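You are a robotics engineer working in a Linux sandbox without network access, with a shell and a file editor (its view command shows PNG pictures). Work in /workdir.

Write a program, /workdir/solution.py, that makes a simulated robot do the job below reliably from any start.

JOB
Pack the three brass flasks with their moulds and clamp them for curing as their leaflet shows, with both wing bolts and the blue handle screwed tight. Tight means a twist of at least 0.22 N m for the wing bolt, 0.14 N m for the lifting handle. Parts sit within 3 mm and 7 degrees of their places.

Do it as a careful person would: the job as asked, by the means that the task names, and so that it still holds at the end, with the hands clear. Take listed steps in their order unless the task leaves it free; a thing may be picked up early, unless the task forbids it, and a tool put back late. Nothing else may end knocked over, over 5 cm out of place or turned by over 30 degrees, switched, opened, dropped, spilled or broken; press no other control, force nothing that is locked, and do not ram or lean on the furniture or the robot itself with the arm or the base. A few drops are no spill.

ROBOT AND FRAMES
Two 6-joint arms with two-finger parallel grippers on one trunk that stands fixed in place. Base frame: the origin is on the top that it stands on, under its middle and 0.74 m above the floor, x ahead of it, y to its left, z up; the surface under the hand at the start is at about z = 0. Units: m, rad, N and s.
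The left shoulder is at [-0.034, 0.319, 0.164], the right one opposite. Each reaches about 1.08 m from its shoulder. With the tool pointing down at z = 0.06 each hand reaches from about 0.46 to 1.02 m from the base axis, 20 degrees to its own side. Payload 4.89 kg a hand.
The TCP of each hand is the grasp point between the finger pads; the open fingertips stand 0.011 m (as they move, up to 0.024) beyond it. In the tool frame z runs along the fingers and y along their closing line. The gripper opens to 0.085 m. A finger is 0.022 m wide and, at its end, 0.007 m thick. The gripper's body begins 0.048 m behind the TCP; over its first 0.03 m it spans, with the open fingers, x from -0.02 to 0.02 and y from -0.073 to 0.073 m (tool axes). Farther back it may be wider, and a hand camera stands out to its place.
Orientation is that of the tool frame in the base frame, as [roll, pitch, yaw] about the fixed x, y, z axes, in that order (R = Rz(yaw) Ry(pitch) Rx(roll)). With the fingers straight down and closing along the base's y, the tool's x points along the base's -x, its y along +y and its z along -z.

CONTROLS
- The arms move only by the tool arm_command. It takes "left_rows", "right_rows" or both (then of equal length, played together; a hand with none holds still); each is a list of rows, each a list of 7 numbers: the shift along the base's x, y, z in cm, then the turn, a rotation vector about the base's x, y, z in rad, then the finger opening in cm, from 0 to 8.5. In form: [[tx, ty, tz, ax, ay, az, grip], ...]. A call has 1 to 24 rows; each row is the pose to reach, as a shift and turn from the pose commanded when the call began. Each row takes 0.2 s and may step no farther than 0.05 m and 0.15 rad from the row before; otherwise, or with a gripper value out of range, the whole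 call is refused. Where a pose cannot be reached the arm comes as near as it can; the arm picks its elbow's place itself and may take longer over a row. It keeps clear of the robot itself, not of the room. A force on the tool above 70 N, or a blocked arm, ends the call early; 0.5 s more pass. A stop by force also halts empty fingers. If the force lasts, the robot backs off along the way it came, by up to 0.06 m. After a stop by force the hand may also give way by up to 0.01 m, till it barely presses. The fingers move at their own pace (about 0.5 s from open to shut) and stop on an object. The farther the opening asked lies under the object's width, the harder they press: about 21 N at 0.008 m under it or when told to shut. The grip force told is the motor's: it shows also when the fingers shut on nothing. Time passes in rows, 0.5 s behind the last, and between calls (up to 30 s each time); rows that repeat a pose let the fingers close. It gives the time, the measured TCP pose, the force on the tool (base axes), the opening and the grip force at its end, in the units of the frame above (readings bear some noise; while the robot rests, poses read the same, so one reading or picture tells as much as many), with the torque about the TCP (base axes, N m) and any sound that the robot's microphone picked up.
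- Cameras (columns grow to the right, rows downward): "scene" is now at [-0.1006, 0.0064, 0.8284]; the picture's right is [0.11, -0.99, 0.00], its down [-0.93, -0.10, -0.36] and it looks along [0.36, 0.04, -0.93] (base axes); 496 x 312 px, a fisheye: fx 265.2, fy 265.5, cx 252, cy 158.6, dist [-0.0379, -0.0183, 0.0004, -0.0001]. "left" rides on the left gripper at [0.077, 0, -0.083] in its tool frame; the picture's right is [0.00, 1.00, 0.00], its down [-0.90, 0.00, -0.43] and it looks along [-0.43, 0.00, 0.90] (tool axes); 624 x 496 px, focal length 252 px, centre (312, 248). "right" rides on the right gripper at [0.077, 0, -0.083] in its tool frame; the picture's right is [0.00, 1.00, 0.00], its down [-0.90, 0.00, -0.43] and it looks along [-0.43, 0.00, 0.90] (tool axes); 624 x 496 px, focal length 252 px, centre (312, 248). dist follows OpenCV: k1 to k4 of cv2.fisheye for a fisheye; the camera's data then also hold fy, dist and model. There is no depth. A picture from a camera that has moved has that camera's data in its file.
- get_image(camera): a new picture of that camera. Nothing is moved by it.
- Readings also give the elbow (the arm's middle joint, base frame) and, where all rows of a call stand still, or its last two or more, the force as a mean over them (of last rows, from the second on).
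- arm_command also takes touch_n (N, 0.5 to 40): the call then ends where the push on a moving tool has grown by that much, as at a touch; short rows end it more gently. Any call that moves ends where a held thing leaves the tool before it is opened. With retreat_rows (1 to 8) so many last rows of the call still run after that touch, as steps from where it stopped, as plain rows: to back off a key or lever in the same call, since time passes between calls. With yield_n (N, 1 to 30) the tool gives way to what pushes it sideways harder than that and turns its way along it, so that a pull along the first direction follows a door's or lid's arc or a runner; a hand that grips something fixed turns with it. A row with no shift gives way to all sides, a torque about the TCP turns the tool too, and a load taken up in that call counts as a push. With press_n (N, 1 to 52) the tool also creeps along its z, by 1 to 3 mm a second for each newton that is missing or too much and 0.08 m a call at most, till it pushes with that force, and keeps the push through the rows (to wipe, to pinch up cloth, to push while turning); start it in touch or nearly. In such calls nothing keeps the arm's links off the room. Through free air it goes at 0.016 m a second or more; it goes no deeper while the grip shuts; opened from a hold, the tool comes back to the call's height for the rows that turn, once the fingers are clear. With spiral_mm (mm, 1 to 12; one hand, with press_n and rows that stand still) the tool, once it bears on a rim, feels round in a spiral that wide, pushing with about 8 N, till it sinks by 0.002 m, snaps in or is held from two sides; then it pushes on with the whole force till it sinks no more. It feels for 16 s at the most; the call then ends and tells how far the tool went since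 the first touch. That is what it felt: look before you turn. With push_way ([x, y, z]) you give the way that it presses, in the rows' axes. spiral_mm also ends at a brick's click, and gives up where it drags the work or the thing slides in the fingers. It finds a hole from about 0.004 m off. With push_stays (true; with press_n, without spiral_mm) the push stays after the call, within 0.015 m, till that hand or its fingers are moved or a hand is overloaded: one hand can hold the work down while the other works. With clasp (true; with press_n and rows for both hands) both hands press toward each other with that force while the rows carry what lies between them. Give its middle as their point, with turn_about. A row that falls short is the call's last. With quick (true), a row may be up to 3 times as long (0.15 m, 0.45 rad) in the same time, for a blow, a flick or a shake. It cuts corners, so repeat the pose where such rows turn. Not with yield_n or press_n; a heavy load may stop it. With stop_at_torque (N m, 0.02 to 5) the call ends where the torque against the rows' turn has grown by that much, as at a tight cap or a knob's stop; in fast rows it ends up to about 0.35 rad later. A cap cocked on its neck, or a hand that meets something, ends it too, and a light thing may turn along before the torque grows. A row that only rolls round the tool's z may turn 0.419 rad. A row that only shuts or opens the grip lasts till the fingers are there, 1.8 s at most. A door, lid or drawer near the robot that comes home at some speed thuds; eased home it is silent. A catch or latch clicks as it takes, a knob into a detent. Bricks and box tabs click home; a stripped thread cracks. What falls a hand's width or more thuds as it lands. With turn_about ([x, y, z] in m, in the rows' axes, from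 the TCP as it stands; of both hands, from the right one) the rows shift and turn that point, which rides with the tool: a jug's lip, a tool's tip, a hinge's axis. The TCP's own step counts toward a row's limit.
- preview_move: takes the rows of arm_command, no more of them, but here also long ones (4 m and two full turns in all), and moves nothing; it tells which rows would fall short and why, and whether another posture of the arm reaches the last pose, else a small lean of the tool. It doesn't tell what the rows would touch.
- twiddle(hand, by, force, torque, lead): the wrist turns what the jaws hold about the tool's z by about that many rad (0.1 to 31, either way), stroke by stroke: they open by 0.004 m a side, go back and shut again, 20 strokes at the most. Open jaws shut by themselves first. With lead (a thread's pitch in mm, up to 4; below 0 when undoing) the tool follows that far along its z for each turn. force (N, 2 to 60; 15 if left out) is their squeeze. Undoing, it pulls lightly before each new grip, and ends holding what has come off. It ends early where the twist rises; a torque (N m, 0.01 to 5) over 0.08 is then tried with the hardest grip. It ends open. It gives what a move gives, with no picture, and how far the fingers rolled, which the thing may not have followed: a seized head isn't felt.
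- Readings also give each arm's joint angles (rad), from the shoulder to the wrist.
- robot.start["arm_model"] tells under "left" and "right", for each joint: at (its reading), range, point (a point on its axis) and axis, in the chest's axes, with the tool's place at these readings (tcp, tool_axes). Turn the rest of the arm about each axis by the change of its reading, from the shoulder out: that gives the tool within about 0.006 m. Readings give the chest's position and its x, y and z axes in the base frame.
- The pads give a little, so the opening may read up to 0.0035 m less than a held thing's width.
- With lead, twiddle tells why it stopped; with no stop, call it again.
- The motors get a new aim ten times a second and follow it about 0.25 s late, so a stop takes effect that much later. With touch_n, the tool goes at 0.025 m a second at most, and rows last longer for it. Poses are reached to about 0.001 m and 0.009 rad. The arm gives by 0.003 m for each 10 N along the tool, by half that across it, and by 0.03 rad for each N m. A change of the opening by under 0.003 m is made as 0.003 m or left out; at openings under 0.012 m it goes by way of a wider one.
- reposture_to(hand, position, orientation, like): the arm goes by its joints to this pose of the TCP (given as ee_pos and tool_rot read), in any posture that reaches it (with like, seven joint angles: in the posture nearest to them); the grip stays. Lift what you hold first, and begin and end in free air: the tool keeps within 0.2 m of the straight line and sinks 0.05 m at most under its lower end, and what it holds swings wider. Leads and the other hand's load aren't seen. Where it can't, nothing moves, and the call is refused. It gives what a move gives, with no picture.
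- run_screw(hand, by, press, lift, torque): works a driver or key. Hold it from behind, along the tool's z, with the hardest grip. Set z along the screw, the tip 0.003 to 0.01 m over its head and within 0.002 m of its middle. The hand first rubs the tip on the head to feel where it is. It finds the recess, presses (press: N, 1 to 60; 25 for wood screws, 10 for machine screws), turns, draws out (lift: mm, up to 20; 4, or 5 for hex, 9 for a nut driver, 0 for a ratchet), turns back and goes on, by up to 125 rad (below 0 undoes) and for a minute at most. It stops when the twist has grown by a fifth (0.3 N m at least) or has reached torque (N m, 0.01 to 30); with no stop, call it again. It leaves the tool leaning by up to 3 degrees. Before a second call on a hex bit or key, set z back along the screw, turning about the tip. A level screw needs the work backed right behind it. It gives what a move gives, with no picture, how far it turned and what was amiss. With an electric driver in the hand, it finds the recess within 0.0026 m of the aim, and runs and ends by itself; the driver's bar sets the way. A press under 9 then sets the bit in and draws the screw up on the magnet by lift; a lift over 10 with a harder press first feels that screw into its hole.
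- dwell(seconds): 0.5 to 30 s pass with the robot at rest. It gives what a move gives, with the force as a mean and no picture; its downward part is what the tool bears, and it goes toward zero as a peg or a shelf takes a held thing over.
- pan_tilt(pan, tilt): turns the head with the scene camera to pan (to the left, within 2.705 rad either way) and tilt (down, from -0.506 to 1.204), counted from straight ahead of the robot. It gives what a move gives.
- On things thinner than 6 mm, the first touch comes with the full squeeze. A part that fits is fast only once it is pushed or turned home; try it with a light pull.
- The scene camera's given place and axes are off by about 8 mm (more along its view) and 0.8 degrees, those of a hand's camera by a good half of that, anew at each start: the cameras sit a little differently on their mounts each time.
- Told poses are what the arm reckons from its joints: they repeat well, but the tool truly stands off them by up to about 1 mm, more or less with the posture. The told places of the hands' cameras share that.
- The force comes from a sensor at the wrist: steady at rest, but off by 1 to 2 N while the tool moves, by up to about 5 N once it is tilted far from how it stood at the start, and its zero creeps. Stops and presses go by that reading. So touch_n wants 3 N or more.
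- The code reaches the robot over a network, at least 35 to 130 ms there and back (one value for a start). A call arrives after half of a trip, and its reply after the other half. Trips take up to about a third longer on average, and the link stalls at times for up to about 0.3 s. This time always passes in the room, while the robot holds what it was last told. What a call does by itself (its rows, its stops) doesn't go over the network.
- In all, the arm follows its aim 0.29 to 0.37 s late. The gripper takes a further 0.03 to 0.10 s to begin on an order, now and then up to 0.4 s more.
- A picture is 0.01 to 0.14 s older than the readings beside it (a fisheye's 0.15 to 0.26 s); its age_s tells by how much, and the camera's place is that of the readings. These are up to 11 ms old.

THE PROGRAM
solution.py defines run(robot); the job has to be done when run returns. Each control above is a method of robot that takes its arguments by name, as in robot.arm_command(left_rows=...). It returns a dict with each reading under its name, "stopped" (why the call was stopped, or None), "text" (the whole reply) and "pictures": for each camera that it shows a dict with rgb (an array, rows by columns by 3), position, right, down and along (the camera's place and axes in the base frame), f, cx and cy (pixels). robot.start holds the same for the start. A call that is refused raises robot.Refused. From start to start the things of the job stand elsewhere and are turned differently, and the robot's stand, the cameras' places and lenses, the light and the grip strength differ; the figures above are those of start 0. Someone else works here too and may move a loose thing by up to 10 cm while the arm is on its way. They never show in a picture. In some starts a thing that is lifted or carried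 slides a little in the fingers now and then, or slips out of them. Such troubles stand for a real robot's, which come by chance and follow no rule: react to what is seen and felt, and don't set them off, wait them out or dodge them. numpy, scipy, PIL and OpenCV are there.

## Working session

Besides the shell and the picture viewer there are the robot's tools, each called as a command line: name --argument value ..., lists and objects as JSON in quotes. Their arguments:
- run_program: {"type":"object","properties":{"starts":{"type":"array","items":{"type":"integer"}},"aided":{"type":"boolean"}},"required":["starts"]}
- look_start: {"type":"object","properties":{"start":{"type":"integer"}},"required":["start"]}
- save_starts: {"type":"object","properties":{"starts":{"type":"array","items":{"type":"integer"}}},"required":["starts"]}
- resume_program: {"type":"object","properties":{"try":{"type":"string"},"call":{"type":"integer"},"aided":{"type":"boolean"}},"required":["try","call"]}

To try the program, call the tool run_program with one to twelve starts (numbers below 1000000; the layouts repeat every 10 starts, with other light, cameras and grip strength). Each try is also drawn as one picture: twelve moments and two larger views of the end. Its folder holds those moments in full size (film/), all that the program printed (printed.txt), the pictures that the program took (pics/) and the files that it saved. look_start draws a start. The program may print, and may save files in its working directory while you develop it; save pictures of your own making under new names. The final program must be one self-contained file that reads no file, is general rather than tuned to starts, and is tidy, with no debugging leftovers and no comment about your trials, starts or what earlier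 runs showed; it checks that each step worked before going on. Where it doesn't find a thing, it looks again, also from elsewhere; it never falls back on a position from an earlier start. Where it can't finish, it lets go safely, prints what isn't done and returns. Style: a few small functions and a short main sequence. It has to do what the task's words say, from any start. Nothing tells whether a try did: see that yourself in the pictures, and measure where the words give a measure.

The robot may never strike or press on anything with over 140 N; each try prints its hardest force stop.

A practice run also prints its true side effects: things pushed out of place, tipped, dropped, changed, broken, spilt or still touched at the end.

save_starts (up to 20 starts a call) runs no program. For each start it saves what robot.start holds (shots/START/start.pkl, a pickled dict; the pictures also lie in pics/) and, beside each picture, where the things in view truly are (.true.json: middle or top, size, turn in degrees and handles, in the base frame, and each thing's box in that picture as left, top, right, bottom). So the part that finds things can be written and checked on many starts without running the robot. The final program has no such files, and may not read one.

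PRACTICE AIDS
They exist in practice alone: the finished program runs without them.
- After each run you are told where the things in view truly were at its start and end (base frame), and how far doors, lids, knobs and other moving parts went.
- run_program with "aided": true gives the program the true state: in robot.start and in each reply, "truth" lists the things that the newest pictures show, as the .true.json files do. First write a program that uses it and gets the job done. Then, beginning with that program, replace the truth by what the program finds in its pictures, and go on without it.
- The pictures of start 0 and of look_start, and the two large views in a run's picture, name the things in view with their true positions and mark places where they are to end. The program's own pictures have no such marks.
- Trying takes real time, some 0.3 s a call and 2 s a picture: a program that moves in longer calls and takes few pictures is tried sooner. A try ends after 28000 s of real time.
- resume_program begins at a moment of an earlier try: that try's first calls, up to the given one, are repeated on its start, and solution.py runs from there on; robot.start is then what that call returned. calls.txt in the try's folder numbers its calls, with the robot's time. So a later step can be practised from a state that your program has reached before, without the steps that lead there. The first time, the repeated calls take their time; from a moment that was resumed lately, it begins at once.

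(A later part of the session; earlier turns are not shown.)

```bash
cd /workdir/dev; cat p3_vision.py p4_motion.py
```

```text
# ---------------------------------------------------------------- seeing

CAMERA = shift(0.0768, 0, -0.0831) @ turn("y", -0.4443) @ turn("z", np.pi / 2)

# How far a pose is trusted before a fit: shifts and turns along the thing's own axes.
UPRIGHT = np.array([0.005, 0.005, 1e-5, 1e-4, 1e-4, 0.1])
LEANING = np.array([0.004, 0.004, 2e-4, 0.02, 0.02, 0.1])
LOOSE = np.array([0.004, 0.004, 0.004, 0.05, 0.05, 0.05])
AS_GRIPPED = np.array([0.004, 5e-4, 1e-5, 0.005, 1e-4, 0.005])
SLIPPED = np.array([0.004, 5e-4, 0.004, 0.005, 0.1, 0.005])
MOUNT = np.array([0.008, 0.008, 0.008, 0.015, 0.015, 0.015, 0.001])


class View:
    """A picture of a hand camera. `mount` is its arm's correction: six for the camera, one for the table's height."""

    def __init__(self, picture, mount, opening):
        rgb = np.log(cv2.GaussianBlur(picture["rgb"].astype("f4"), (0, 0), 0.6) + 12)
        red, green, blue = cv2.split(rgb)
        self.colours = np.dstack([(red + green + blue) / 3, (red - blue) * 1.2, (red + blue - 2 * green) * 0.6])
        self.focus, self.centre, self.mount = picture["f"], np.array([picture["cx"], picture["cy"]]), mount
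        self.told = shift(*picture["position"])
        self.told[:3, :3] = Rotation.from_matrix(np.c_[picture["right"], picture["down"], picture["along"]]).as_matrix()
        self.clear = np.zeros(red.shape, "u1")
        self.clear[4:-4, 4:-4] = 1
        spheres = hand_spheres(opening)
        for point, radius in zip(apply(inv(CAMERA @ twist(mount)), spheres[:, :3]), spheres[:, 3]):
            if point[2] > radius + 0.005:
                pixel = np.int32(self.centre + self.focus * point[:2] / point[2])
                cv2.circle(self.clear, pixel.tolist(), int(self.focus * radius / point[2]) + 2, 0, -1)
        plain = self.colours[::4, ::4][self.clear[::4, ::4] > 0]
        self.colours -= np.median(plain, axis=0)

    @property
    def pose(self):
        return shift(z=self.mount[6]) @ self.told @ twist(self.mount)

    @property
    def tool(self):
        return shift(z=self.mount[6]) @ self.told @ inv(CAMERA)

    def pixels(self, points):
        local = apply(inv(self.pose), points)
        return (self.centre + self.focus * local[..., :2] / np.maximum(local[..., 2:], 1e-3)).astype("f4")

    def shows(self, points):
        return cv2.remap(self.clear, np.atleast_2d(self.pixels(points))[None], None, cv2.INTER_NEAREST)[0] > 0


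def hidden(solids, points, eye, skin):
    """Which points have a solid, thinned by skin, between them and the eye."""
    near = solids[..., :3] @ points.T + solids[..., 3:] + skin
    far = (solids[..., :3] @ eye + solids[..., 3] + skin)[..., None]
    crossing = near / np.where(near == far, 1e-12, near - far)
    enter = np.where(near > 0, np.where(far > 0, 2, crossing), 0).max(1)
    leave = np.where(far > 0, np.where(near > 0, -1, crossing), 1).min(1)
    return (enter < leave).any(0)


def visible_edges(view, thing, scene):
    """The indices of the thing's edge points that the view should show."""
    edges, eye = thing.kind.edges, view.pose[:3, 3]
    own_eye = apply(inv(thing.pose), eye)
    facing = [((own_eye - edges[:, :3]) * edges[:, k:k + 3]).sum(1) > 0 for k in (6, 9)]
    points = thing.points
    index = np.flatnonzero(np.where(edges[:, 12] > 0, facing[0] ^ facing[1], facing[0] | facing[1]) & view.shows(points))
    index = index[~hidden(thing.kind.solids, edges[index, :3], own_eye, 3e-4)]
    ray = unit(eye - points.mean(0))
    for other in scene:
        if other is not thing and len(index) and norm(np.cross(other.place - points.mean(0), ray)) < 0.2:
            index = index[~hidden(other.solids, points[index], eye, 2e-4)]
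    return index


def match_edges(view, points, tangents, reach):
    """Looks across each edge for a step in colour; gives the normals, the steps' offsets and their strengths."""
    pixels = view.pixels(points)
    along = unit(view.pixels(points + tangents * MM) - pixels)
    across = along[:, ::-1] * [1, -1]
    steps = np.arange(-reach - 1, reach + 1.01, 0.5)
    grid = pixels[:, None, None] + steps[:, None, None] * across[:, None, None] \
        + np.array([[-1.5], [0], [1.5]]) * along[:, None, None]
    samples = cv2.remap(view.colours, grid.reshape(len(points), -1, 2).astype("f4"), None, cv2.INTER_CUBIC,
                        borderMode=cv2.BORDER_REPLICATE).reshape(len(points), -1, 3, 3).mean(2)
    slope = norm(samples[:, 2:] - samples[:, :-2], axis=2)
    before, here, after, steps = slope[:, :-2], slope[:, 1:-1], slope[:, 2:], steps[2:-2]
    peaks = here * ((here >= before) & (here > after))
    best = np.arange(len(points)), np.argmax(np.sqrt(peaks) * np.exp(-0.8 * (steps / reach) ** 2), axis=1)
    between = (before - after)[best] / np.minimum((before - 2 * here + after)[best], -1e-6)
    return across, steps[best[1]] + 0.25 * np.clip(between, -1, 1), peaks[best]


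def matches(view, thing, index, reach):
    """Offsets (px) and strengths of the picture's edges, and how they change with the thing's pose and the mount."""
    own, camera = thing.kind.edges[index], view.pose
    points = apply(thing.pose, own[:, :3])
    across, offsets, strengths = match_edges(view, points, own[:, 3:6] @ thing.pose[:3, :3].T, reach)
    local = apply(inv(camera), points)
    in_camera = np.c_[across, -(across * local[:, :2]).sum(1) / local[:, 2]] * view.focus / local[:, 2:]
    in_base = in_camera @ camera[:3, :3].T
    in_thing = in_base @ thing.pose[:3, :3]
    return offsets, strengths, np.c_[in_thing, np.cross(own[:, :3] - thing.kind.points.mean(0), in_thing),
                                     -in_camera, -np.cross(local, in_camera), -in_base[:, 2]]


def fit(views, things, trust, scene=(), reaches=(7, 7, 5, 4, 3, 2, 2), mount=None):
    """Moves the things, and the camera's mount if given, till their edges lie on those in the views."""
    starts, count = [thing.pose for thing in things], 6 * len(things)
    stiffness = np.r_[np.tile(trust, len(things)), MOUNT * (1e-6 if mount is None else 1)] ** -2.0
    state = np.r_[np.zeros(count), np.zeros(7) if mount is None else mount]
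    for turn_no, reach in enumerate(reaches):
        if turn_no % 3 == 0:
            seen = [(view, k, visible_edges(view, thing, scene)) for view in views for k, thing in enumerate(things)]
        normal, pull = np.diag(stiffness), -stiffness * state
        for view, k, index in seen:
            if len(index) >= 8:
                offsets, strengths, slopes = matches(view, things[k], index, reach)
                weights = strengths ** 2 / (strengths ** 2 + 0.05 ** 2) / (1 + (offsets / (0.3 * reach)) ** 2)
                columns = np.r_[6 * k:6 * k + 6, count:count + 7]
                normal[np.ix_(columns, columns)] += slopes.T @ (slopes * weights[:, None])
                pull[columns] += slopes.T @ (weights * offsets)
        state += np.linalg.solve(normal, pull)
        for thing, start, step in zip(things, starts, state[:count].reshape(-1, 6)):
            middle = thing.kind.points.mean(0)
            thing.pose = start @ shift(*middle) @ twist(step) @ shift(*-middle)
        if mount is not None:
            mount[:] = state[count:]


def support(views, thing, scene=()):
    """The share of the thing's edges that the views bear out, 0 to 1; near views count most."""
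    found = total = 0.0
    for view in views:
        index = visible_edges(view, thing, scene)
        if len(index) >= 8:
            offsets, strengths, slopes = matches(view, thing, index, 2)
            weights = (slopes[:, :3] ** 2).sum(1)
            found += weights @ (np.minimum(strengths / 0.06, 1) * np.exp(-offsets ** 2))
            total += weights.sum()
    return found / max(total, 1e-9)


# ---------------------------------------------------------------- finding

CELL = 0.002
TABLE = np.stack(np.meshgrid(np.arange(0.0, 0.68, CELL), np.arange(-0.82, 0.32, CELL), indexing="ij"), axis=-1)


def mosaic(views, height):
    """The views seen from above at a height and blended: colours, and edges as doubled-angle vectors."""
    points = np.dstack([TABLE, np.full(TABLE.shape[:2], height)])
    total, weights = 0.0, 1e-3
    for view in views:
        pixels, rays = view.pixels(points), view.pose[:3, 3] - points
        colours = cv2.remap(view.colours, pixels, None, cv2.INTER_LINEAR)
        dx, dy = (cv2.Sobel(colours, cv2.CV_32F, *order, scale=0.125) for order in ((0, 1), (1, 0)))
        edges = np.dstack([(dx ** 2 - dy ** 2).sum(2), (2 * dx * dy).sum(2)])
        edges /= (dx ** 2 + dy ** 2).sum(2, keepdims=True) + 0.03 ** 2
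        weight = cv2.remap(view.clear, pixels, None, cv2.INTER_NEAREST) * (rays[..., 2] / (rays ** 2).sum(2)) ** 6
        total, weights = total + np.dstack([colours, edges]) * weight[..., None], weights + weight
    blend = (total / weights[..., None]).astype("f4")
    return blend[..., :3], cv2.GaussianBlur(blend[..., 3:], (0, 0), 0.9)


def correlate(image, points, values):
    """For each cell, the mean of image x values at the points around it."""
    cells = np.round(points / CELL).astype(int)
    half = np.abs(cells).max()
    kernel = np.zeros((2 * half + 1, 2 * half + 1), "f4")
    np.add.at(kernel, tuple((cells + half).T), values / len(points))
    return cv2.filter2D(image, -1, kernel, borderType=cv2.BORDER_CONSTANT)


def proposals(views, kind, rest, count):
    """The likeliest poses of a kind that lies as `rest` does, each with how well its colour agrees."""
    edges = kind.edges[(kind.edges[:, 12] == 0) & (np.maximum(kind.edges[:, 6:9] @ rest[2, :3], kind.edges[:, 9:12] @ rest[2, :3]) > 0.5)]
    points, tangents = apply(rest, edges[:, :3]), edges[:, 3:6] @ rest[:3, :3].T
    height = points[norm(points[:, :2], axis=1).argmax(), 2]
    level = np.abs(points[:, 2] - height) < 0.008
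    points, angles = points[level, :2], 2 * np.arctan2(tangents[level, 1], tangents[level, 0])
    colours, steps = mosaic(views, height)
    spread = np.r_[0.4, [0.12 + 0.22 * norm(kind.colour[1:])] * 2]
    alike = np.exp(-0.5 * (((colours - kind.colour) / spread) ** 2).sum(2)).astype("f4")
    scores, tints, yaws = [], [], np.arange(0, np.pi, np.pi if kind.is_round else 10 * DEG)
    for yaw in yaws:
        turned = points @ turn("z", yaw)[:2, :2].T
        tint = correlate(alike, turned * 0.92, 1.0)
        if not kind.is_round:
            middle = correlate(alike, turned * 0.3, 1.0)
            tint *= 1 - middle if kind.hollow else np.sqrt(np.abs(middle))
        outline = correlate(steps[..., 0].copy(), turned, -np.cos(angles + 2 * yaw)) \
            + correlate(steps[..., 1].copy(), turned, -np.sin(angles + 2 * yaw))
        scores.append(outline * tint)
        tints.append(tint)
    scores = np.array(scores)
    best = scores.max(0)
    peaks = np.argwhere((best == cv2.dilate(best, np.ones((15, 15)))) & (best > 0.02))
    found = []
    for i, j in sorted(peaks, key=lambda cell: -best[tuple(cell)])[:count]:
        k = scores[:, i, j].argmax()
        found.append((Thing(kind, shift(*TABLE[i, j]) @ turn("z", yaws[k] - np.pi) @ rest), tints[k][i, j]))
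    return found


IN_RACK = {HANDLE: shift(z=0.027), BOLT: shift(z=0.004)}


def identify(views, kinds, scene=(), least=0.33):
    """Finds things of the listed kinds clear of those in the scene; each place goes to the kind that fits it best."""
    rated = []
    for kind in dict.fromkeys(kinds):
        for thing, tint in proposals(views, kind, IN_RACK.get(kind, np.eye(4)), 7 if kind.colour[1] > 0.7 else 4):
            fit(views, [thing], UPRIGHT, scene, reaches=(5, 5, 4, 3, 2))
            rated.append((support(views, thing, scene) * min(1.0, tint / 0.45), thing))
    found, wanted = [], list(kinds)
    for score, thing in sorted(rated, key=lambda pair: -pair[0]):
        if score > least and thing.kind in wanted and all(norm((thing.place - other.place)[:2]) > 0.025
                                                          for other in [*scene, *found]):
            found.append(thing)
            wanted.remove(thing.kind)
    return found


def best_fit(views, kind, poses, trust, scene):
    """The thing that the views bear out best, fitted from each of the poses, and its support."""
    things = [Thing(kind, pose) for pose in poses]
    for thing in things:
        fit(views, [thing], trust, scene)
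    return max(((thing, support(views, thing, scene)) for thing in things), key=lambda pair: pair[1])


def rack_round(views, handle):
    """The grey rack shows poorly from afar, so it is sought round the blue handle that stands in its middle."""
    poses = [shift(*handle.place[:2]) @ turn("z", -yaw) for yaw in np.arange(0, np.pi, 10 * DEG)]
    return best_fit(views, RACK, poses, UPRIGHT * [0.3, 0.3, 1, 1, 1, 1], [handle])


def boundary(brightness, middle, yaws, least):
    """The nearest long straight edge on the table beyond `least`, as a frame on it with x pointing outward."""
    gaps, along = np.meshgrid(np.arange(least, least + 0.25, CELL), np.arange(-0.14, 0.14, 0.005), indexing="ij")
    frames, steps = [shift(*middle) @ turn("z", yaw) for yaw in yaws], []
    for frame in frames:
        cells = (apply(frame, np.dstack([gaps, along, 0 * gaps]))[..., :2] - TABLE[0, 0]) / CELL
        band = cv2.remap(brightness, cells[..., ::-1].astype("f4"), None, cv2.INTER_LINEAR, borderMode=cv2.BORDER_REPLICATE)
        steps.append(np.abs(np.median(band[2:] - band[:-2], axis=1)))
    strongest = np.max(steps, axis=0)
    peaks = np.flatnonzero((strongest > 0.5 * strongest.max()) & (strongest >= np.roll(strongest, -1)))
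    return frames[np.argmax(steps, axis=0)[peaks[0]]] @ shift(x=gaps[peaks[0] + 1, 0])


# ---------------------------------------------------------------- moving

WIDE, PLAY, SQUEEZE = 0.085, 0.009, 0.008
RISE, PITCH, GIVE = 0.055, 0.00125, 0.00033


def holding(load):
    """Spheres round the hand and its load."""
    return np.vstack([hand_spheres(load.kind.width), np.insert(load.points[::6], 3, 0.003, axis=1)])


class Arm:
    """An arm with its hand and camera. `aim` is the pose last commanded, `load` the thing held, in the tool frame."""

    def __init__(self, robot, side):
        self.robot, self.side, self.reading = robot, side, robot.start
        self.mount, self.bias, self.out_of_reach = np.zeros(7), np.zeros(3), []
        self.aim, self.opening, self.gripping, self.pushing = self.pose, WIDE, None, 0
        self.load = self.source = None

    def read(self, name):
        return np.array(self.reading[f"{self.side}_{name}"])

    @property
    def pose(self):
        pose = shift(*self.read("ee_pos") + self.bias + self.mount[6] * UP)
        pose[:3, :3] = Rotation.from_euler("xyz", self.read("tool_rot")).as_matrix()
        return pose

    @property
    def joints(self):
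        return np.delete(self.read("joint angles"), 2)

    @property
    def hand(self):
        return holding(self.load) if self.load else hand_spheres(self.gripping.width if self.gripping else self.opening)

    def send(self, steps, **options):
        opening = self.gripping.width - SQUEEZE if self.gripping else self.opening
        rows = [[*(step * [100, 100, 100, 1, 1, 1]).tolist(), 100 * opening] for step in steps]
        self.reading = self.robot.arm_command(**{f"{self.side}_rows": rows}, **options)
        if self.gripping and abs(self.read("grip_width") - self.gripping.width) > 0.003:
            self.aim, self.load = self.pose, None
            raise Failed(f"the {self.gripping.name} is not between the fingers")
        return self.reading["stopped"]

    def play(self, steps, **stop):
        """Plays six-vectors counted from the aim, and tells whether the stop asked for ended them."""
        way, stopped = steps[-1], self.send(steps, **stop)
        goal = self.aim = moved(self.aim, way)
        if stopped and way.any():
            self.aim = moved(goal, way * (offset(goal, self.pose) @ way) / (way @ way))
        miss = offset(self.aim, self.pose) * [1, 1, not self.pushing, 1, 1, 1]
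        if norm(miss[:3]) > 0.005 or norm(miss[3:]) > 0.05 or stopped and not stop:
            self.aim = self.pose
            self.out_of_reach.append(goal)
            raise Failed(stopped or f"the {self.side} arm fell short")
        self.aim = moved(self.aim, 0.2 * miss)
        return bool(stopped)

    def close(self, kind):
        self.gripping = kind
        self.play([np.zeros(6)])

    def open(self):
        self.gripping = self.load = None
        self.play([np.zeros(6)])
        self.push(0)

    def push(self, newtons):
        """Bears down on what is gripped, by commanding the hand as far below its aim as the arm gives under that force."""
        more, self.pushing = newtons - self.pushing, newtons
        if more:
            self.send([np.array([0, 0, -GIVE * more, 0, 0, 0])])

    def feel_for_hole(self):
        self.send([np.zeros(6)] * 2, press_n=6, spiral_mm=4, push_way=[0, 0, -1])
        self.aim = self.pose

    def follow(self, poses):
        for first in range(0, len(poses), 24):
            self.play([offset(self.aim, pose) for pose in poses[first:first + 24]])

    def line(self, pose, **stop):
        way = offset(self.aim, pose)
        count = int(max(norm(way[:3]) / 0.04, norm(way[3:]) / 0.13)) + 1
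        return self.play([way * (k + 1) / count for k in range(count)], **stop)

    def roll(self, angle, rise=0.0):
        """Turns clockwise about the vertical."""
        way = np.array([0, 0, rise, 0, 0, -angle])
        self.play([way * share for share in np.linspace(0, 1, int(abs(angle) / 0.41) + 2)[1:]])

    def sweep(self, start, end):
        """Moves along a straight line in joint space."""
        ends = np.linspace(start, end, 25)
        steps = np.array([offset(*pair) for pair in itertools.pairwise(forward(self.side, q)[0] for q in ends)])
        count = int(24 * max(norm(steps[:, :3], axis=1).max() / 0.04, norm(steps[:, 3:], axis=1).max() / 0.125)) + 1
        self.follow([forward(self.side, q)[0] for q in [*np.linspace(start, end, count + 1)[1:], end]])

    def look(self):
        """A new view. The camera's place is told more truly than the tool's, so it corrects the latter."""
        picture = self.robot.get_image(camera=self.side)["pictures"][self.side]
        view = View(picture, self.mount, float(self.read("grip_width")))
        self.bias += (view.tool - self.pose)[:3, 3]
        return view


# ---------------------------------------------------------------- keeping clear

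READY = np.array([0.0, 0.0, 0.5, 0.5, np.pi / 2, 0.0])
REST = {"left": READY, "right": np.array([1.2, 0.0, 0.4, 0.4, np.pi / 2, 1.2])}
MAST = np.vstack([beads((0, 0, 0, 52), (0, 0, 60, 52), 3), beads((55, 0, 105, 32), (-60, 0, 105, 40), 5),
                  beads((15, 0, 120, 38), (-240, 0, 730, 38), 18), beads((-100, 0, 840, 85), (-200, 0, 840, 85), 2)])
PEDESTAL = beads((60, -420, 0, 96), (60, -420, 170, 86), 5)
# The controller keeps the fingers' knuckles well away from the foot of either arm.
KNUCKLES, FEET = beads((0, -54, -45, 15), (0, 54, -45, 15), 2), beads((60, -420, 25, 114), (60, 420, 25, 114), 2)
LEVERS = np.array([0.8, 0.8, 0.6, 0.35, 0.3, 0.1])


def ridge(frame, profile, left=-2000, right=2000):
    """A solid with a profile of (x, z) in mm, drawn out along the frame's y."""
    return planes_of(prism(np.array(profile, float), left, right, axes=(0, 2, 1))) @ inv(frame)


def floor(height):
    return ridge(shift(z=height), [(-2000, 0), (2000, 0), (2000, -500), (-2000, -500)])


class Bench:
    """The things on the table, those of them that are packed, and the solids of the room."""

    def __init__(self, robot):
        self.left, self.right = self.arms = [Arm(robot, side) for side in ("left", "right")]
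        self.things, self.packed, self.torques, self.expected = [], [], {}, None
        self.room = [floor(0.06), ridge(np.eye(4), [(300, 0), (900, 0), (900, 200), (300, 200)])]

    def other(self, arm):
        return self.right if arm is self.left else self.left

    def without(self, thing):
        bench = copy.copy(self)
        bench.things = [other for other in self.things if other is not thing]
        return bench

    def gap(self, points):
        """How far some points keep from all things, seen from above."""
        return cdist(points[::3, :2], np.vstack([thing.points[::3, :2] for thing in self.things])).min()

    def loose(self, kind):
        return [thing for thing in self.things if thing.kind is kind and thing not in self.packed]


class Space:
    """All that one arm has to keep clear of, with the other arm where it is or at the given joints."""

    def __init__(self, bench, arm, other_joints=None, extra=()):
        other = bench.other(arm)
        tool, links = forward(other.side, other.joints if other_joints is None else other_joints)
        self.side, self.out_of_reach, self.pedestal = arm.side, arm.out_of_reach, carried(MIRROR[arm.side], PEDESTAL)
        self.spheres = np.vstack([MAST, carried(MIRROR[other.side], PEDESTAL), grown(links, 0.015),
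                                  grown(carried(tool, other.hand), 0.008)])
        self.solids = np.vstack([[*bench.room, *extra], *(thing.solids for thing in bench.things)])

    def pinch(self, joints, hand, margin=0.0):
        """By how much the arm lacks ample room, in mm; infinite where it comes too close to something."""
        if joints is None:
            return np.inf
        tool, links = forward(self.side, joints)
        hand = carried(tool, hand)
        own = np.vstack([hand, links])
        heights = np.maximum(self.solids[..., :3] @ own[:, :3].T + self.solids[..., 3:], 0)
        gaps = np.minimum(np.hypot(heights[:, :20].max(1), heights[:, 20:].max(1)).min(0), apart(own, self.spheres))
        gaps[:len(hand)] = np.minimum(gaps[:len(hand)], apart(hand, np.vstack([self.pedestal, grown(links[:20], 0.022)])))
        gaps, radii = np.r_[gaps, apart(carried(tool, KNUCKLES), FEET)] - margin, np.r_[own[:, 3], KNUCKLES[:, 3]]
        return np.inf if (gaps < 1.1 * radii).any() else max((1.7 * radii - gaps).max(), 0) / MM

    def pinch_at(self, poses, hand):
        """The worst pinch over tool poses that follow each other without the wrist having to unwind."""
        joints = [inverse(self.side, pose) for pose in poses]
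        if any(q is None for q in joints) or np.abs(np.diff(joints, axis=0)).max(initial=0) > 1.5:
            return np.inf
        if any((np.abs(pose - bad) < [0.15, 0.15, 0.15, 0.025]).all() for bad in self.out_of_reach for pose in poses):
            return np.inf
        worst = 0.0
        for q in joints:
            worst = max(worst, self.pinch(q, hand)) if worst < np.inf else worst
        return worst

    def is_free(self, start, end, hand, margin=0.0):
        count = int(span(start, end) / 0.02) + 2
        return all(self.pinch(q, hand, margin) < np.inf for q in np.linspace(start, end, count)[1:])

    def has_exit(self, pose, hand):
        joints = inverse(self.side, pose)
        return any(self.pinch(q, hand, 0.014) < np.inf for q in exits(self, joints, hand))


def apart(spheres, others):
    """How far the middle of each sphere lies from the nearest of the others."""
    return (cdist(spheres[:, :3], others[:, :3]) - others[:, 3]).min(1)


def span(*joints):
    return (np.abs(np.diff(joints, axis=0)) @ LEVERS).sum()


def exits(space, joints, hand, margin=0.0):
    """The joints themselves and those that can be reached from them by rising or drawing back."""
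    tool, upright = forward(space.side, joints)[0], np.r_[joints[0], READY[1:5], joints[5]]
    ways = [inverse(space.side, shift(z=height) @ tool) for height in (0.04, 0.08, 0.13, 0.2)]
    ways += [inverse(space.side, shift(z=0.035) @ tool @ shift(y=aside)) for aside in (-0.035, 0.035)]
    ways += [joints + share * (upright - joints) for share in (0.15, 0.3, 0.6, 1.0)]
    return (tuple(q) for q in [joints, *ways] if q is not None and (q is joints or space.is_free(joints, q, hand, margin)))


def route(bench, arm, goal):
    """The shortest of some ways over the things to the goal's joints, with a wide margin if there is one."""
    start, hand = arm.joints, arm.hand
    near, far = Space(bench, arm), Space(bench, arm, extra=[floor(0.028)])
    if near.pinch(goal, hand, -0.002) < np.inf:
        ends = [list(exits(near, joints, hand, -0.003)) for joints in (start, goal)]
        for margin in (0.014, 0.004):
            is_free = functools.cache(lambda a, b: far.is_free(np.array(a), np.array(b), hand, margin))
            firsts, lasts = ([q for q in end if is_free(q, q)] for end in ends)
            ways = [(a, *hub, b) for a in firsts for b in lasts for hub in ([], [tuple(READY)])]
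            for way in sorted(ways, key=lambda way: span(start, *way, goal)):
                if all(is_free(*leg) for leg in itertools.pairwise(way)):
                    return [start, *way, goal]
    raise NoWay(f"the {arm.side} arm finds no free way")


def swing(bench, arm, goal):
    for leg in itertools.pairwise(route(bench, arm, goal)):
        if span(*leg):
            arm.sweep(*leg)


def travel(bench, arm, pose):
    swing(bench, arm, inverse(arm.side, pose))


def rest(bench, arm):
    if span(arm.joints, REST[arm.side]) > 0.03 and not arm.load:
        swing(bench, arm, REST[arm.side])
```

```bash
cd /workdir/dev; cat p5_survey.py; sed -n 1,230p p6_job.py
```

```text
# ---------------------------------------------------------------- surveying

KIT = [BASE, PLATE, HANDLE, *MOULDS, *FLASK * 3, SPRING, SPRING]
OVERVIEW = [shift(0.3, y, z) @ pointing_down(yaw * DEG, tilt * DEG) for y, z, yaw, tilt in (
    (0.12, 0.3, 90, 0), (-0.08, 0.3, 90, 0), (-0.27, 0.3, 90, 0), (-0.41, 0.28, 90, 20), (-0.26, 0.28, 170, 0), (0, 0.28, 180, 0))]
ANGLES = [(180, 0), (180, 25), (90, 25), (90, -20), (20, 15), (270, 20), (270, -20), (135, 0), (225, 0)]


def vantages(place, distance=0.25, angles=ANGLES):
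    """Tool poses from which the camera sees a place from many sides."""
    sight = apply(CAMERA, np.array([0, -0.14, 1]) * distance)
    return [shift(*place) @ pointing_down(yaw * DEG, tilt * DEG) @ shift(*-sight) for yaw, tilt in angles]


def views_from(bench, arm, poses, count=6):
    """Views from the first of the poses that the arm can get to."""
    rest(bench, bench.other(arm))
    views = []
    for pose in poses:
        with contextlib.suppress(NoWay):
            if len(views) < count:
                travel(bench, arm, pose)
                views.append(arm.look())
    if not views:
        raise NoWay(f"the {arm.side} camera cannot be brought to look")
    return views


def room_round(views, base, parts):
    """The table, the wall on the right, the leaflet's board ahead, and the unknown things left of the parts."""
    brightness = mosaic(views, 0.0)[0][..., 0].copy()
    x, y = np.vstack([part.points for part in parts])[:, :2].T - base.place[:2, None]
    wall = boundary(brightness, base.place[:2] + [0.09, 0], [-np.pi / 2], -y.min())
    board = boundary(brightness, base.place[:2] + [0, 0.08], np.arange(-6, 6.1, 0.75) * DEG, x.max() - 0.015)
    others = shift(y=base.place[1] + y.max() + 0.012) @ turn("z", np.pi / 2)
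    return [floor(0.0), ridge(wall, [(0, 0), (500, 0), (500, 2000), (0, 2000)]),
            ridge(board, [(0, 0), (500, 0), (500, 270), (143, 270)]),
            ridge(others, [(0, 0), (900, 0), (900, 140), (40, 140)], right=-200)]


def calibrate(bench, arm, views=()):
    """Finds how the camera sits on the hand, from views of the flat parts from several sides."""
    views = [*views, *views_from(bench, arm, vantages(bench.packed[0].place), 5)]
    flat = [thing for thing in bench.things if thing.kind in (BASE, PLATE, *FLASK)]
    fit(views, flat, UPRIGHT * 0.001, bench.things, (12, 9, 7, 6, 5, 4), arm.mount)
    fit(views, flat, UPRIGHT, bench.things, (7, 6, 5, 4, 3, 2, 2, 2), arm.mount)
    if np.median([support(views, thing, bench.things) for thing in flat]) < 0.45:
        raise Failed(f"the {arm.side} camera could not be calibrated")


def missing(things):
    wanted = [*KIT, BOLT, BOLT]
    for thing in things:
            wanted.remove(thing.kind)
    return wanted


def find_stack(bench, views):
    """Finds the base with all that is packed on it, where it stood or elsewhere."""
    moves = [base.pose @ inv(bench.packed[0].pose) for base, _ in proposals(views, BASE, np.eye(4), 3)]
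    stack, _ = best_fit(views, as_one(bench.packed), [np.eye(4), *moves], UPRIGHT, [])
    for part in bench.packed:
        part.pose = stack.pose @ part.pose


def recognise(bench, views):
    """Replaces the loose things by those that the views show, on the table, in the rack or on the stack."""
    racks = bench.loose(RACK)
    bench.things = list(bench.packed)
    bench.things += identify(views, [kind for kind in missing(bench.things) if kind is not BOLT], bench.packed)
    for handle in bench.loose(HANDLE):
        racks = [rack_round(views, handle)[0]]
    bench.things += racks
    for rack, x in itertools.product(racks, RACK_HOLES):
        bolt, score = best_fit(views, BOLT, [rack.pose @ shift(x * MM) @ IN_RACK[BOLT]], LEANING, bench.things)
        if score > 0.35 and BOLT in missing(bench.things):
            bench.things.append(bolt)
    if bench.expected and bench.expected.kind in missing(bench.things):
        poses = [shift(z=z) @ bench.expected.pose for z in (0, 0.004, 0.008, 0.012)]
        thing, score = best_fit(views, bench.expected.kind, poses, LOOSE, bench.things)
        bench.things += [thing] * int(score > 0.5)


def search(bench, views):
    """Finds the loose things anew; while some are missing, it looks from further places."""
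    recognise(bench, views)
    for arm, y in ((bench.left, -0.25), (bench.left, 0.05), (bench.right, -0.4), (bench.left, -0.1)):
        if missing(bench.things):
            with contextlib.suppress(NoWay):
                views = views + views_from(bench, arm, vantages([0.3, y, 0], 0.36), 4)
            recognise(bench, views)
    if missing(bench.things):
        raise Failed(f"the {missing(bench.things)[0].name} is not to be found")


def survey(bench):
    """Finds the kit and the room round it, and calibrates both hand cameras."""
    arm = bench.left
    travel(bench, arm, OVERVIEW[0])
    bench.right.sweep(bench.right.joints, READY)
    views = views_from(bench, arm, OVERVIEW)
    anchors = [thing for kind in (BASE, PLATE, UPPER, *MOULDS[1:])
               for thing, _ in proposals(views, kind, np.eye(4), KIT.count(kind))]
    fit(views, anchors, UPRIGHT, anchors, (9, 9, 7, 6, 5, 4, 3, 3), arm.mount)
    search(bench, views)
    bench.packed = bench.loose(BASE)
    bench.room = room_round(views, bench.packed[0], [thing for thing in bench.things if thing.kind in KIT])
    calibrate(bench, arm, views)
    calibrate(bench, bench.right)


# ---------------------------------------------------------------- choosing a grip

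SPINS = [turn("z", k * 30 * DEG) for k in range(12)]
Plan = collections.namedtuple("Plan", "cost arm grip opening aside spin end_spin")


def grip_on(kind, tilt=0.0):
    """The tool's pose in a part's frame, with the fingers' lowest corner at the part's `tip`."""
    reach, half = fingertip(kind.width), 0.011
    back = shift((reach - half) * np.sin(tilt), 0, kind.tip + reach * np.cos(tilt) + half * abs(np.sin(tilt)))
    return back @ pointing_down(0, tilt)


@functools.cache
def grips(kind):
    """Ways to take a part, plainest first: cost, the tool's pose in the part's frame, opening, sideways approach."""
    shifts = [(x, z) for x in ((0, 12, -12) if kind in (*FLASK, PLATE) else [0])
              for z in ((0, 6) if kind in (LOWER, UPPER) else [0])]
    asides = [0] if kind in IN_RACK else (0, 35, -35)
    tilts = range(0 if kind is BOLT else -48, 49, 8)
    ways = [(abs(tilt) / 12 + abs(x) / 4 + z / 2 + (9 - play) / 1.5 + abs(aside) / 10,
             shift(x * MM, 0, z * MM) @ grip_on(kind, tilt * DEG), kind.width + play * MM, aside * MM)
            for tilt, (x, z), play, aside in itertools.product(tilts, shifts, (9, 5), asides)]
    return sorted(ways, key=lambda way: way[0])


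def approach(pose, aside=0.0, height=RISE):
    """The tool's poses on its way up from a grip: straight at first, then also along the fingers' closing line."""
    return [pose] + [shift(z=0.02 + share * (height - 0.02)) @ pose @ shift(y=share * aside) for share in (0, 0.3, 0.6, 1)]


def headroom(bench, goal):
    """How far over its goal a part is carried: clear of the stack, on which only the screws may stand higher."""
    top = max(part.points[:, 2].max() for part in bench.packed if part.kind not in IN_RACK)
    return max(RISE, top + 0.022 - goal[2, 3]) if norm((goal[:3, 3] - bench.packed[0].place)[:2]) < 0.07 else RISE


def best_plan(bench, thing, goal, extra=()):
    """The way to take a thing to its goal that leaves the most room, with turns of their frames; or None."""
    kind, height, best, least = thing.kind, headroom(bench, goal), None, np.inf
    for arm, handicap in ((bench.left, 0.0), (bench.right, 12.0)):
        space, after = (Space(scene, arm, REST[bench.other(arm).side], extra) for scene in (bench, bench.without(thing)))
        for (cost, grip, opening, aside), spin in itertools.product(grips(kind), SPINS[::1 if kind.is_round else 6]):
            if cost + handicap >= least:
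                break
            path, hand = approach(thing.pose @ spin @ grip, aside), hand_spheres(opening)
            cost += handicap + 0.3 * norm(offset(arm.aim, path[0])[3:]) + space.pinch_at(path, hand)
            if cost >= least or not (space.has_exit(path[-1], hand) and after.has_exit(path[-1], holding(Thing(kind, inv(grip))))):
                continue
            same_way = SPINS[0 if (thing.pose @ spin)[:3, 0] @ goal[:3, 0] > 0 else 6]
            for end_spin in SPINS if kind.is_round else SPINS[::6] if kind is BOLT else [same_way]:
                end = approach(goal @ end_spin @ grip, height=height)
                total = cost + 0.3 * norm(offset(path[0], end[0])[3:])
                if total < least and (total := total + space.pinch_at(end, hand_spheres(kind.width + PLAY))) < least:
                    best, least = Plan(total, arm, grip, opening, aside, spin, end_spin), total
    return best


def hardship(bench, thing):
    """The cost of taking a thing once the flasks stand at their full height."""
    base = bench.packed[0]
    plan = best_plan(bench, thing, base.pose @ shift(z=0.15), [planes_of(prism(OCTAGON, 0, 143)) @ inv(base.pose)])
    return plan.cost if plan else np.inf


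def free_spots(bench, kind, near):
    """Poses on the table, nearest first, with room for a part and for the fingers."""
    base = bench.packed[0]
    spots = [shift(*base.place[:2] + [x, y]) @ turn("z", heading(base.pose))
             for x in np.arange(-0.16, 0.17, 0.02) for y in np.arange(-0.24, 0.21, 0.02)]
    return sorted((spot for spot in spots if bench.gap(apply(spot, kind.points)) > 0.028),
                  key=lambda spot: norm(spot[:2, 3] - near[:2]))


def best_slide(bench, thing, goal):
    """An arm and a path that slide a part, with the shut fingers in its hollow, to where it can be gripped; or None."""
    clear, costs = bench.without(thing), {}
    for length, (x, y) in itertools.product((0.04, 0.06, 0.08), circle(1, count=12)):
        way = np.array([x, y, 0]) * length
        if min(clear.gap(thing.points + share * way) for share in (0.3, 0.6, 1, 1.2)) > 0.008:
            if plan := best_plan(clear, Thing(thing.kind, shift(*way) @ thing.pose), goal):
                costs[tuple(way + 0.012 * unit(way))] = plan.cost + 100 * length
    spaces = {arm: Space(clear, arm, REST[bench.other(arm).side]) for arm in bench.arms}
    for way, arm, tilt, spin in itertools.product(sorted(costs, key=costs.get), spaces, (0, 15, -15, 30, -30), SPINS):
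        start = shift(z=0.005) @ thing.pose @ spin @ grip_on(thing.kind, tilt * DEG)
        path = [*approach(start)[::-1], *approach(shift(*way) @ start)]
        if spaces[arm].pinch_at(path, hand_spheres(0)) < 5 and spaces[arm].has_exit(path[0], hand_spheres(0)):
            return arm, path


# ---------------------------------------------------------------- taking and placing

def refit(view, thing, scene, least=0.5):
    """Corrects a thing's pose from a near view, which has to bear it out."""
    fit([view], [thing], LEANING if thing.kind is BOLT else UPRIGHT, scene)
    if support([view], thing, scene) < least:
        raise Failed(f"the {thing.kind.name} is not where it should be")


def refit_stack(view, bench, cover):
    """Corrects the poses of the packed parts as one, then those of the plate and what it carries."""
    for first in [k for k, part in enumerate(bench.packed) if part.kind in (BASE, PLATE)]:
        parts = bench.packed[first:]
        whole = Thing(as_one(parts), np.eye(4))
        refit(view, whole, [cover], 0.3)
        for part in parts:
            part.pose = whole.pose @ part.pose


def straddle(arm, kind, pose):
    """Comes down to a pose with the open fingers on both sides of a part."""
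    for stage in (shift(z=0.02) @ pose, pose):
        if arm.line(stage, touch_n=8) and arm.pose[2, 3] - pose[2, 3] > 0.002:
            raise Failed(f"the fingers met something beside the {kind.name}")


def ungrasp(arm, aside=0.0):
    arm.open()
    arm.follow(approach(arm.aim, aside)[1:])


def take(bench, thing, plan):
    """Looks at a thing from just above, grips it and lifts it."""
    arm, thing.pose = plan.arm, thing.pose @ plan.spin
    rest(bench, bench.other(arm))
    arm.opening = plan.opening
    travel(bench, arm, approach(thing.pose @ plan.grip, plan.aside)[-1])
    refit(arm.look(), thing, bench.things)
    straddle(arm, thing.kind, thing.pose @ plan.grip)
    arm.close(thing.kind)
    bench.things.remove(thing)
    arm.load, arm.source = Thing(thing.kind, inv(plan.grip)), (thing.pose, plan.aside)
    arm.follow(approach(arm.aim, plan.aside))


def draw_out(bench, arm, path):
    """Sets the shut fingers into a part, as deep as they go, and slides it along."""
    rest(bench, bench.other(arm))
    arm.opening = 0.0
    travel(bench, arm, path[0])
    arm.line(path[4], touch_n=5)
    arm.line(shift(*(path[5] - path[4])[:3, 3]) @ arm.aim, touch_n=15)
    arm.follow(approach(arm.aim))
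    arm.opening = WIDE


def take_one(bench, kind, goal):
    """Lifts a part of a kind, first one that lies on the stack or that the stack would hem in; gives the plan."""
    things = bench.loose(kind)
    if len(things) > 1 and kind in FLASK:
        things.sort(key=lambda thing: -hardship(bench, thing))
    for thing in sorted(things, key=lambda thing: norm((thing.place - goal[:3, 3])[:2]) > 0.03):
        if plan := best_plan(bench, thing, goal):
            take(bench, thing, plan)
            return plan
    for thing in things:
        if kind in FLASK and (slide := best_slide(bench, thing, goal)):
            draw_out(bench, *slide)
            raise Failed(f"the {kind.name} had to be slid out of a cramped place")
    raise NoWay(f"there is no room to take the {kind.name}")


def slipped(tool, load, shifts, drops, swings):
    """Poses that a load may have got into by sliding along the pads (mm), down them (mm) and swinging (degrees)."""
    pinch = tool @ shift(z=fingertip(load.kind.width) - 0.008)
    return [shift(z=-z * MM) @ pinch @ shift(x * MM) @ turn("y", swing * DEG) @ inv(pinch) @ tool @ load.pose
            for x, z, swing in itertools.product(shifts, drops, swings)]


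def sight_load(view, load):
    """Measures how a load lies in the fingers: as it was gripped, unless it has clearly slipped."""
    held, score = best_fit([view], load.kind, [view.tool @ load.pose], AS_GRIPPED, [])
    load.pose = inv(view.tool) @ held.pose
    slips = slipped(view.tool, load, (-5, 0, 5), (0, 4, 9), (-16, -8, -3, 0, 3, 8, 16))
    held, better = best_fit([view], load.kind, slips, SLIPPED, [])
    if max(score, better) < 0.45:
        raise Failed(f"the {load.kind.name} has shifted in the fingers")
    if better > score + 0.1:
        load.pose = inv(view.tool) @ held.pose


def collar_near(bench, place):
    """Where the plate's collar nearest to a place is, seen from above."""
    plate = next(part for part in bench.packed if part.kind is PLATE)
    collars = apply(plate.pose, np.outer(POSTS, [MM, 0, 0]))[:, :2]
    return collars[norm(collars - place[:2], axis=1).argmin()]


def sight_bolt(bench, arm, own):
    """Measures how a bolt hangs over its collar; each of two cameras tells that across its line of sight."""
    bolt = arm.aim @ arm.load.pose
    angles = [(heading(arm.aim) / DEG + way * yaw, tilt) for yaw in (90, 120, 60, 140, 40) for way in (1, -1) for tilt in (40, 25)]
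    (aside,) = views_from(bench, bench.other(arm), vantages(bolt[:3, 3], 0.3, angles), 1)
    rest(bench, bench.other(arm))
    shaft, score = best_fit([aside], SHAFT, slipped(own.tool, arm.load, [0], [0], range(-21, 22, 3)), LEANING, [])
    if score < 0.45:
        raise Failed("the wing bolt has shifted in the fingers")
    sides, readings, height = [], [], shaft.place[2]
    for view in (aside, own):
        fit([view], [shaft], LEANING)
        refit_stack(view, bench, Thing(BOLT, shaft.pose))
        sides.append(unit(np.cross(UP, shaft.place - view.pose[:3, 3]))[:2])
        readings.append(sides[-1] @ np.c_[shaft.place[:2] - collar_near(bench, shaft.place), shaft.pose[:2, 2]])
    foot, lean = np.linalg.solve(sides, readings).T
    arm.load.pose = inv(own.tool) @ twist([*collar_near(bench, shaft.place) + foot, height, -lean[1], lean[0], 0]) \
        @ turn("z", heading(bolt))


def hover(bench, arm, goal):
    """Brings the load over its goal and gives a view. The plate would hide the stack, so it is held to one side."""
    over, asides = shift(z=headroom(bench, goal)) @ goal, (0.05, -0.05) if arm.load.kind is PLATE else (0,)
    return views_from(bench, arm, [over @ shift(y=aside) @ inv(arm.load.pose) for aside in asides], 1)[0]


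def set_down(bench, arm, goal):
    """Lowers the load to its goal, and tells whether it bears there. A bolt draws the plate into line on its way."""
    kind, pose = arm.load.kind, goal @ inv(arm.load.pose)
    entry = shift(*collar_near(bench, goal[:3, 3]) - goal[:2, 3]) @ pose if kind is BOLT else pose
    arm.line(shift(z=headroom(bench, goal) - 0.008) @ entry)
    if kind is BOLT:
        if arm.line(shift(z=0.014) @ entry, touch_n=6):
            return False
        arm.line(shift(z=0.01) @ pose)
    bears = arm.line(shift(z=-0.006) @ pose, touch_n=8)
    if kind is HANDLE and arm.pose[2, 3] - pose[2, 3] > 0.001:
        arm.feel_for_hole()
    return bears and arm.pose[2, 3] - pose[2, 3] < {SPRING: 0.008, BOLT: 0.003}.get(kind, 0.0018)
```

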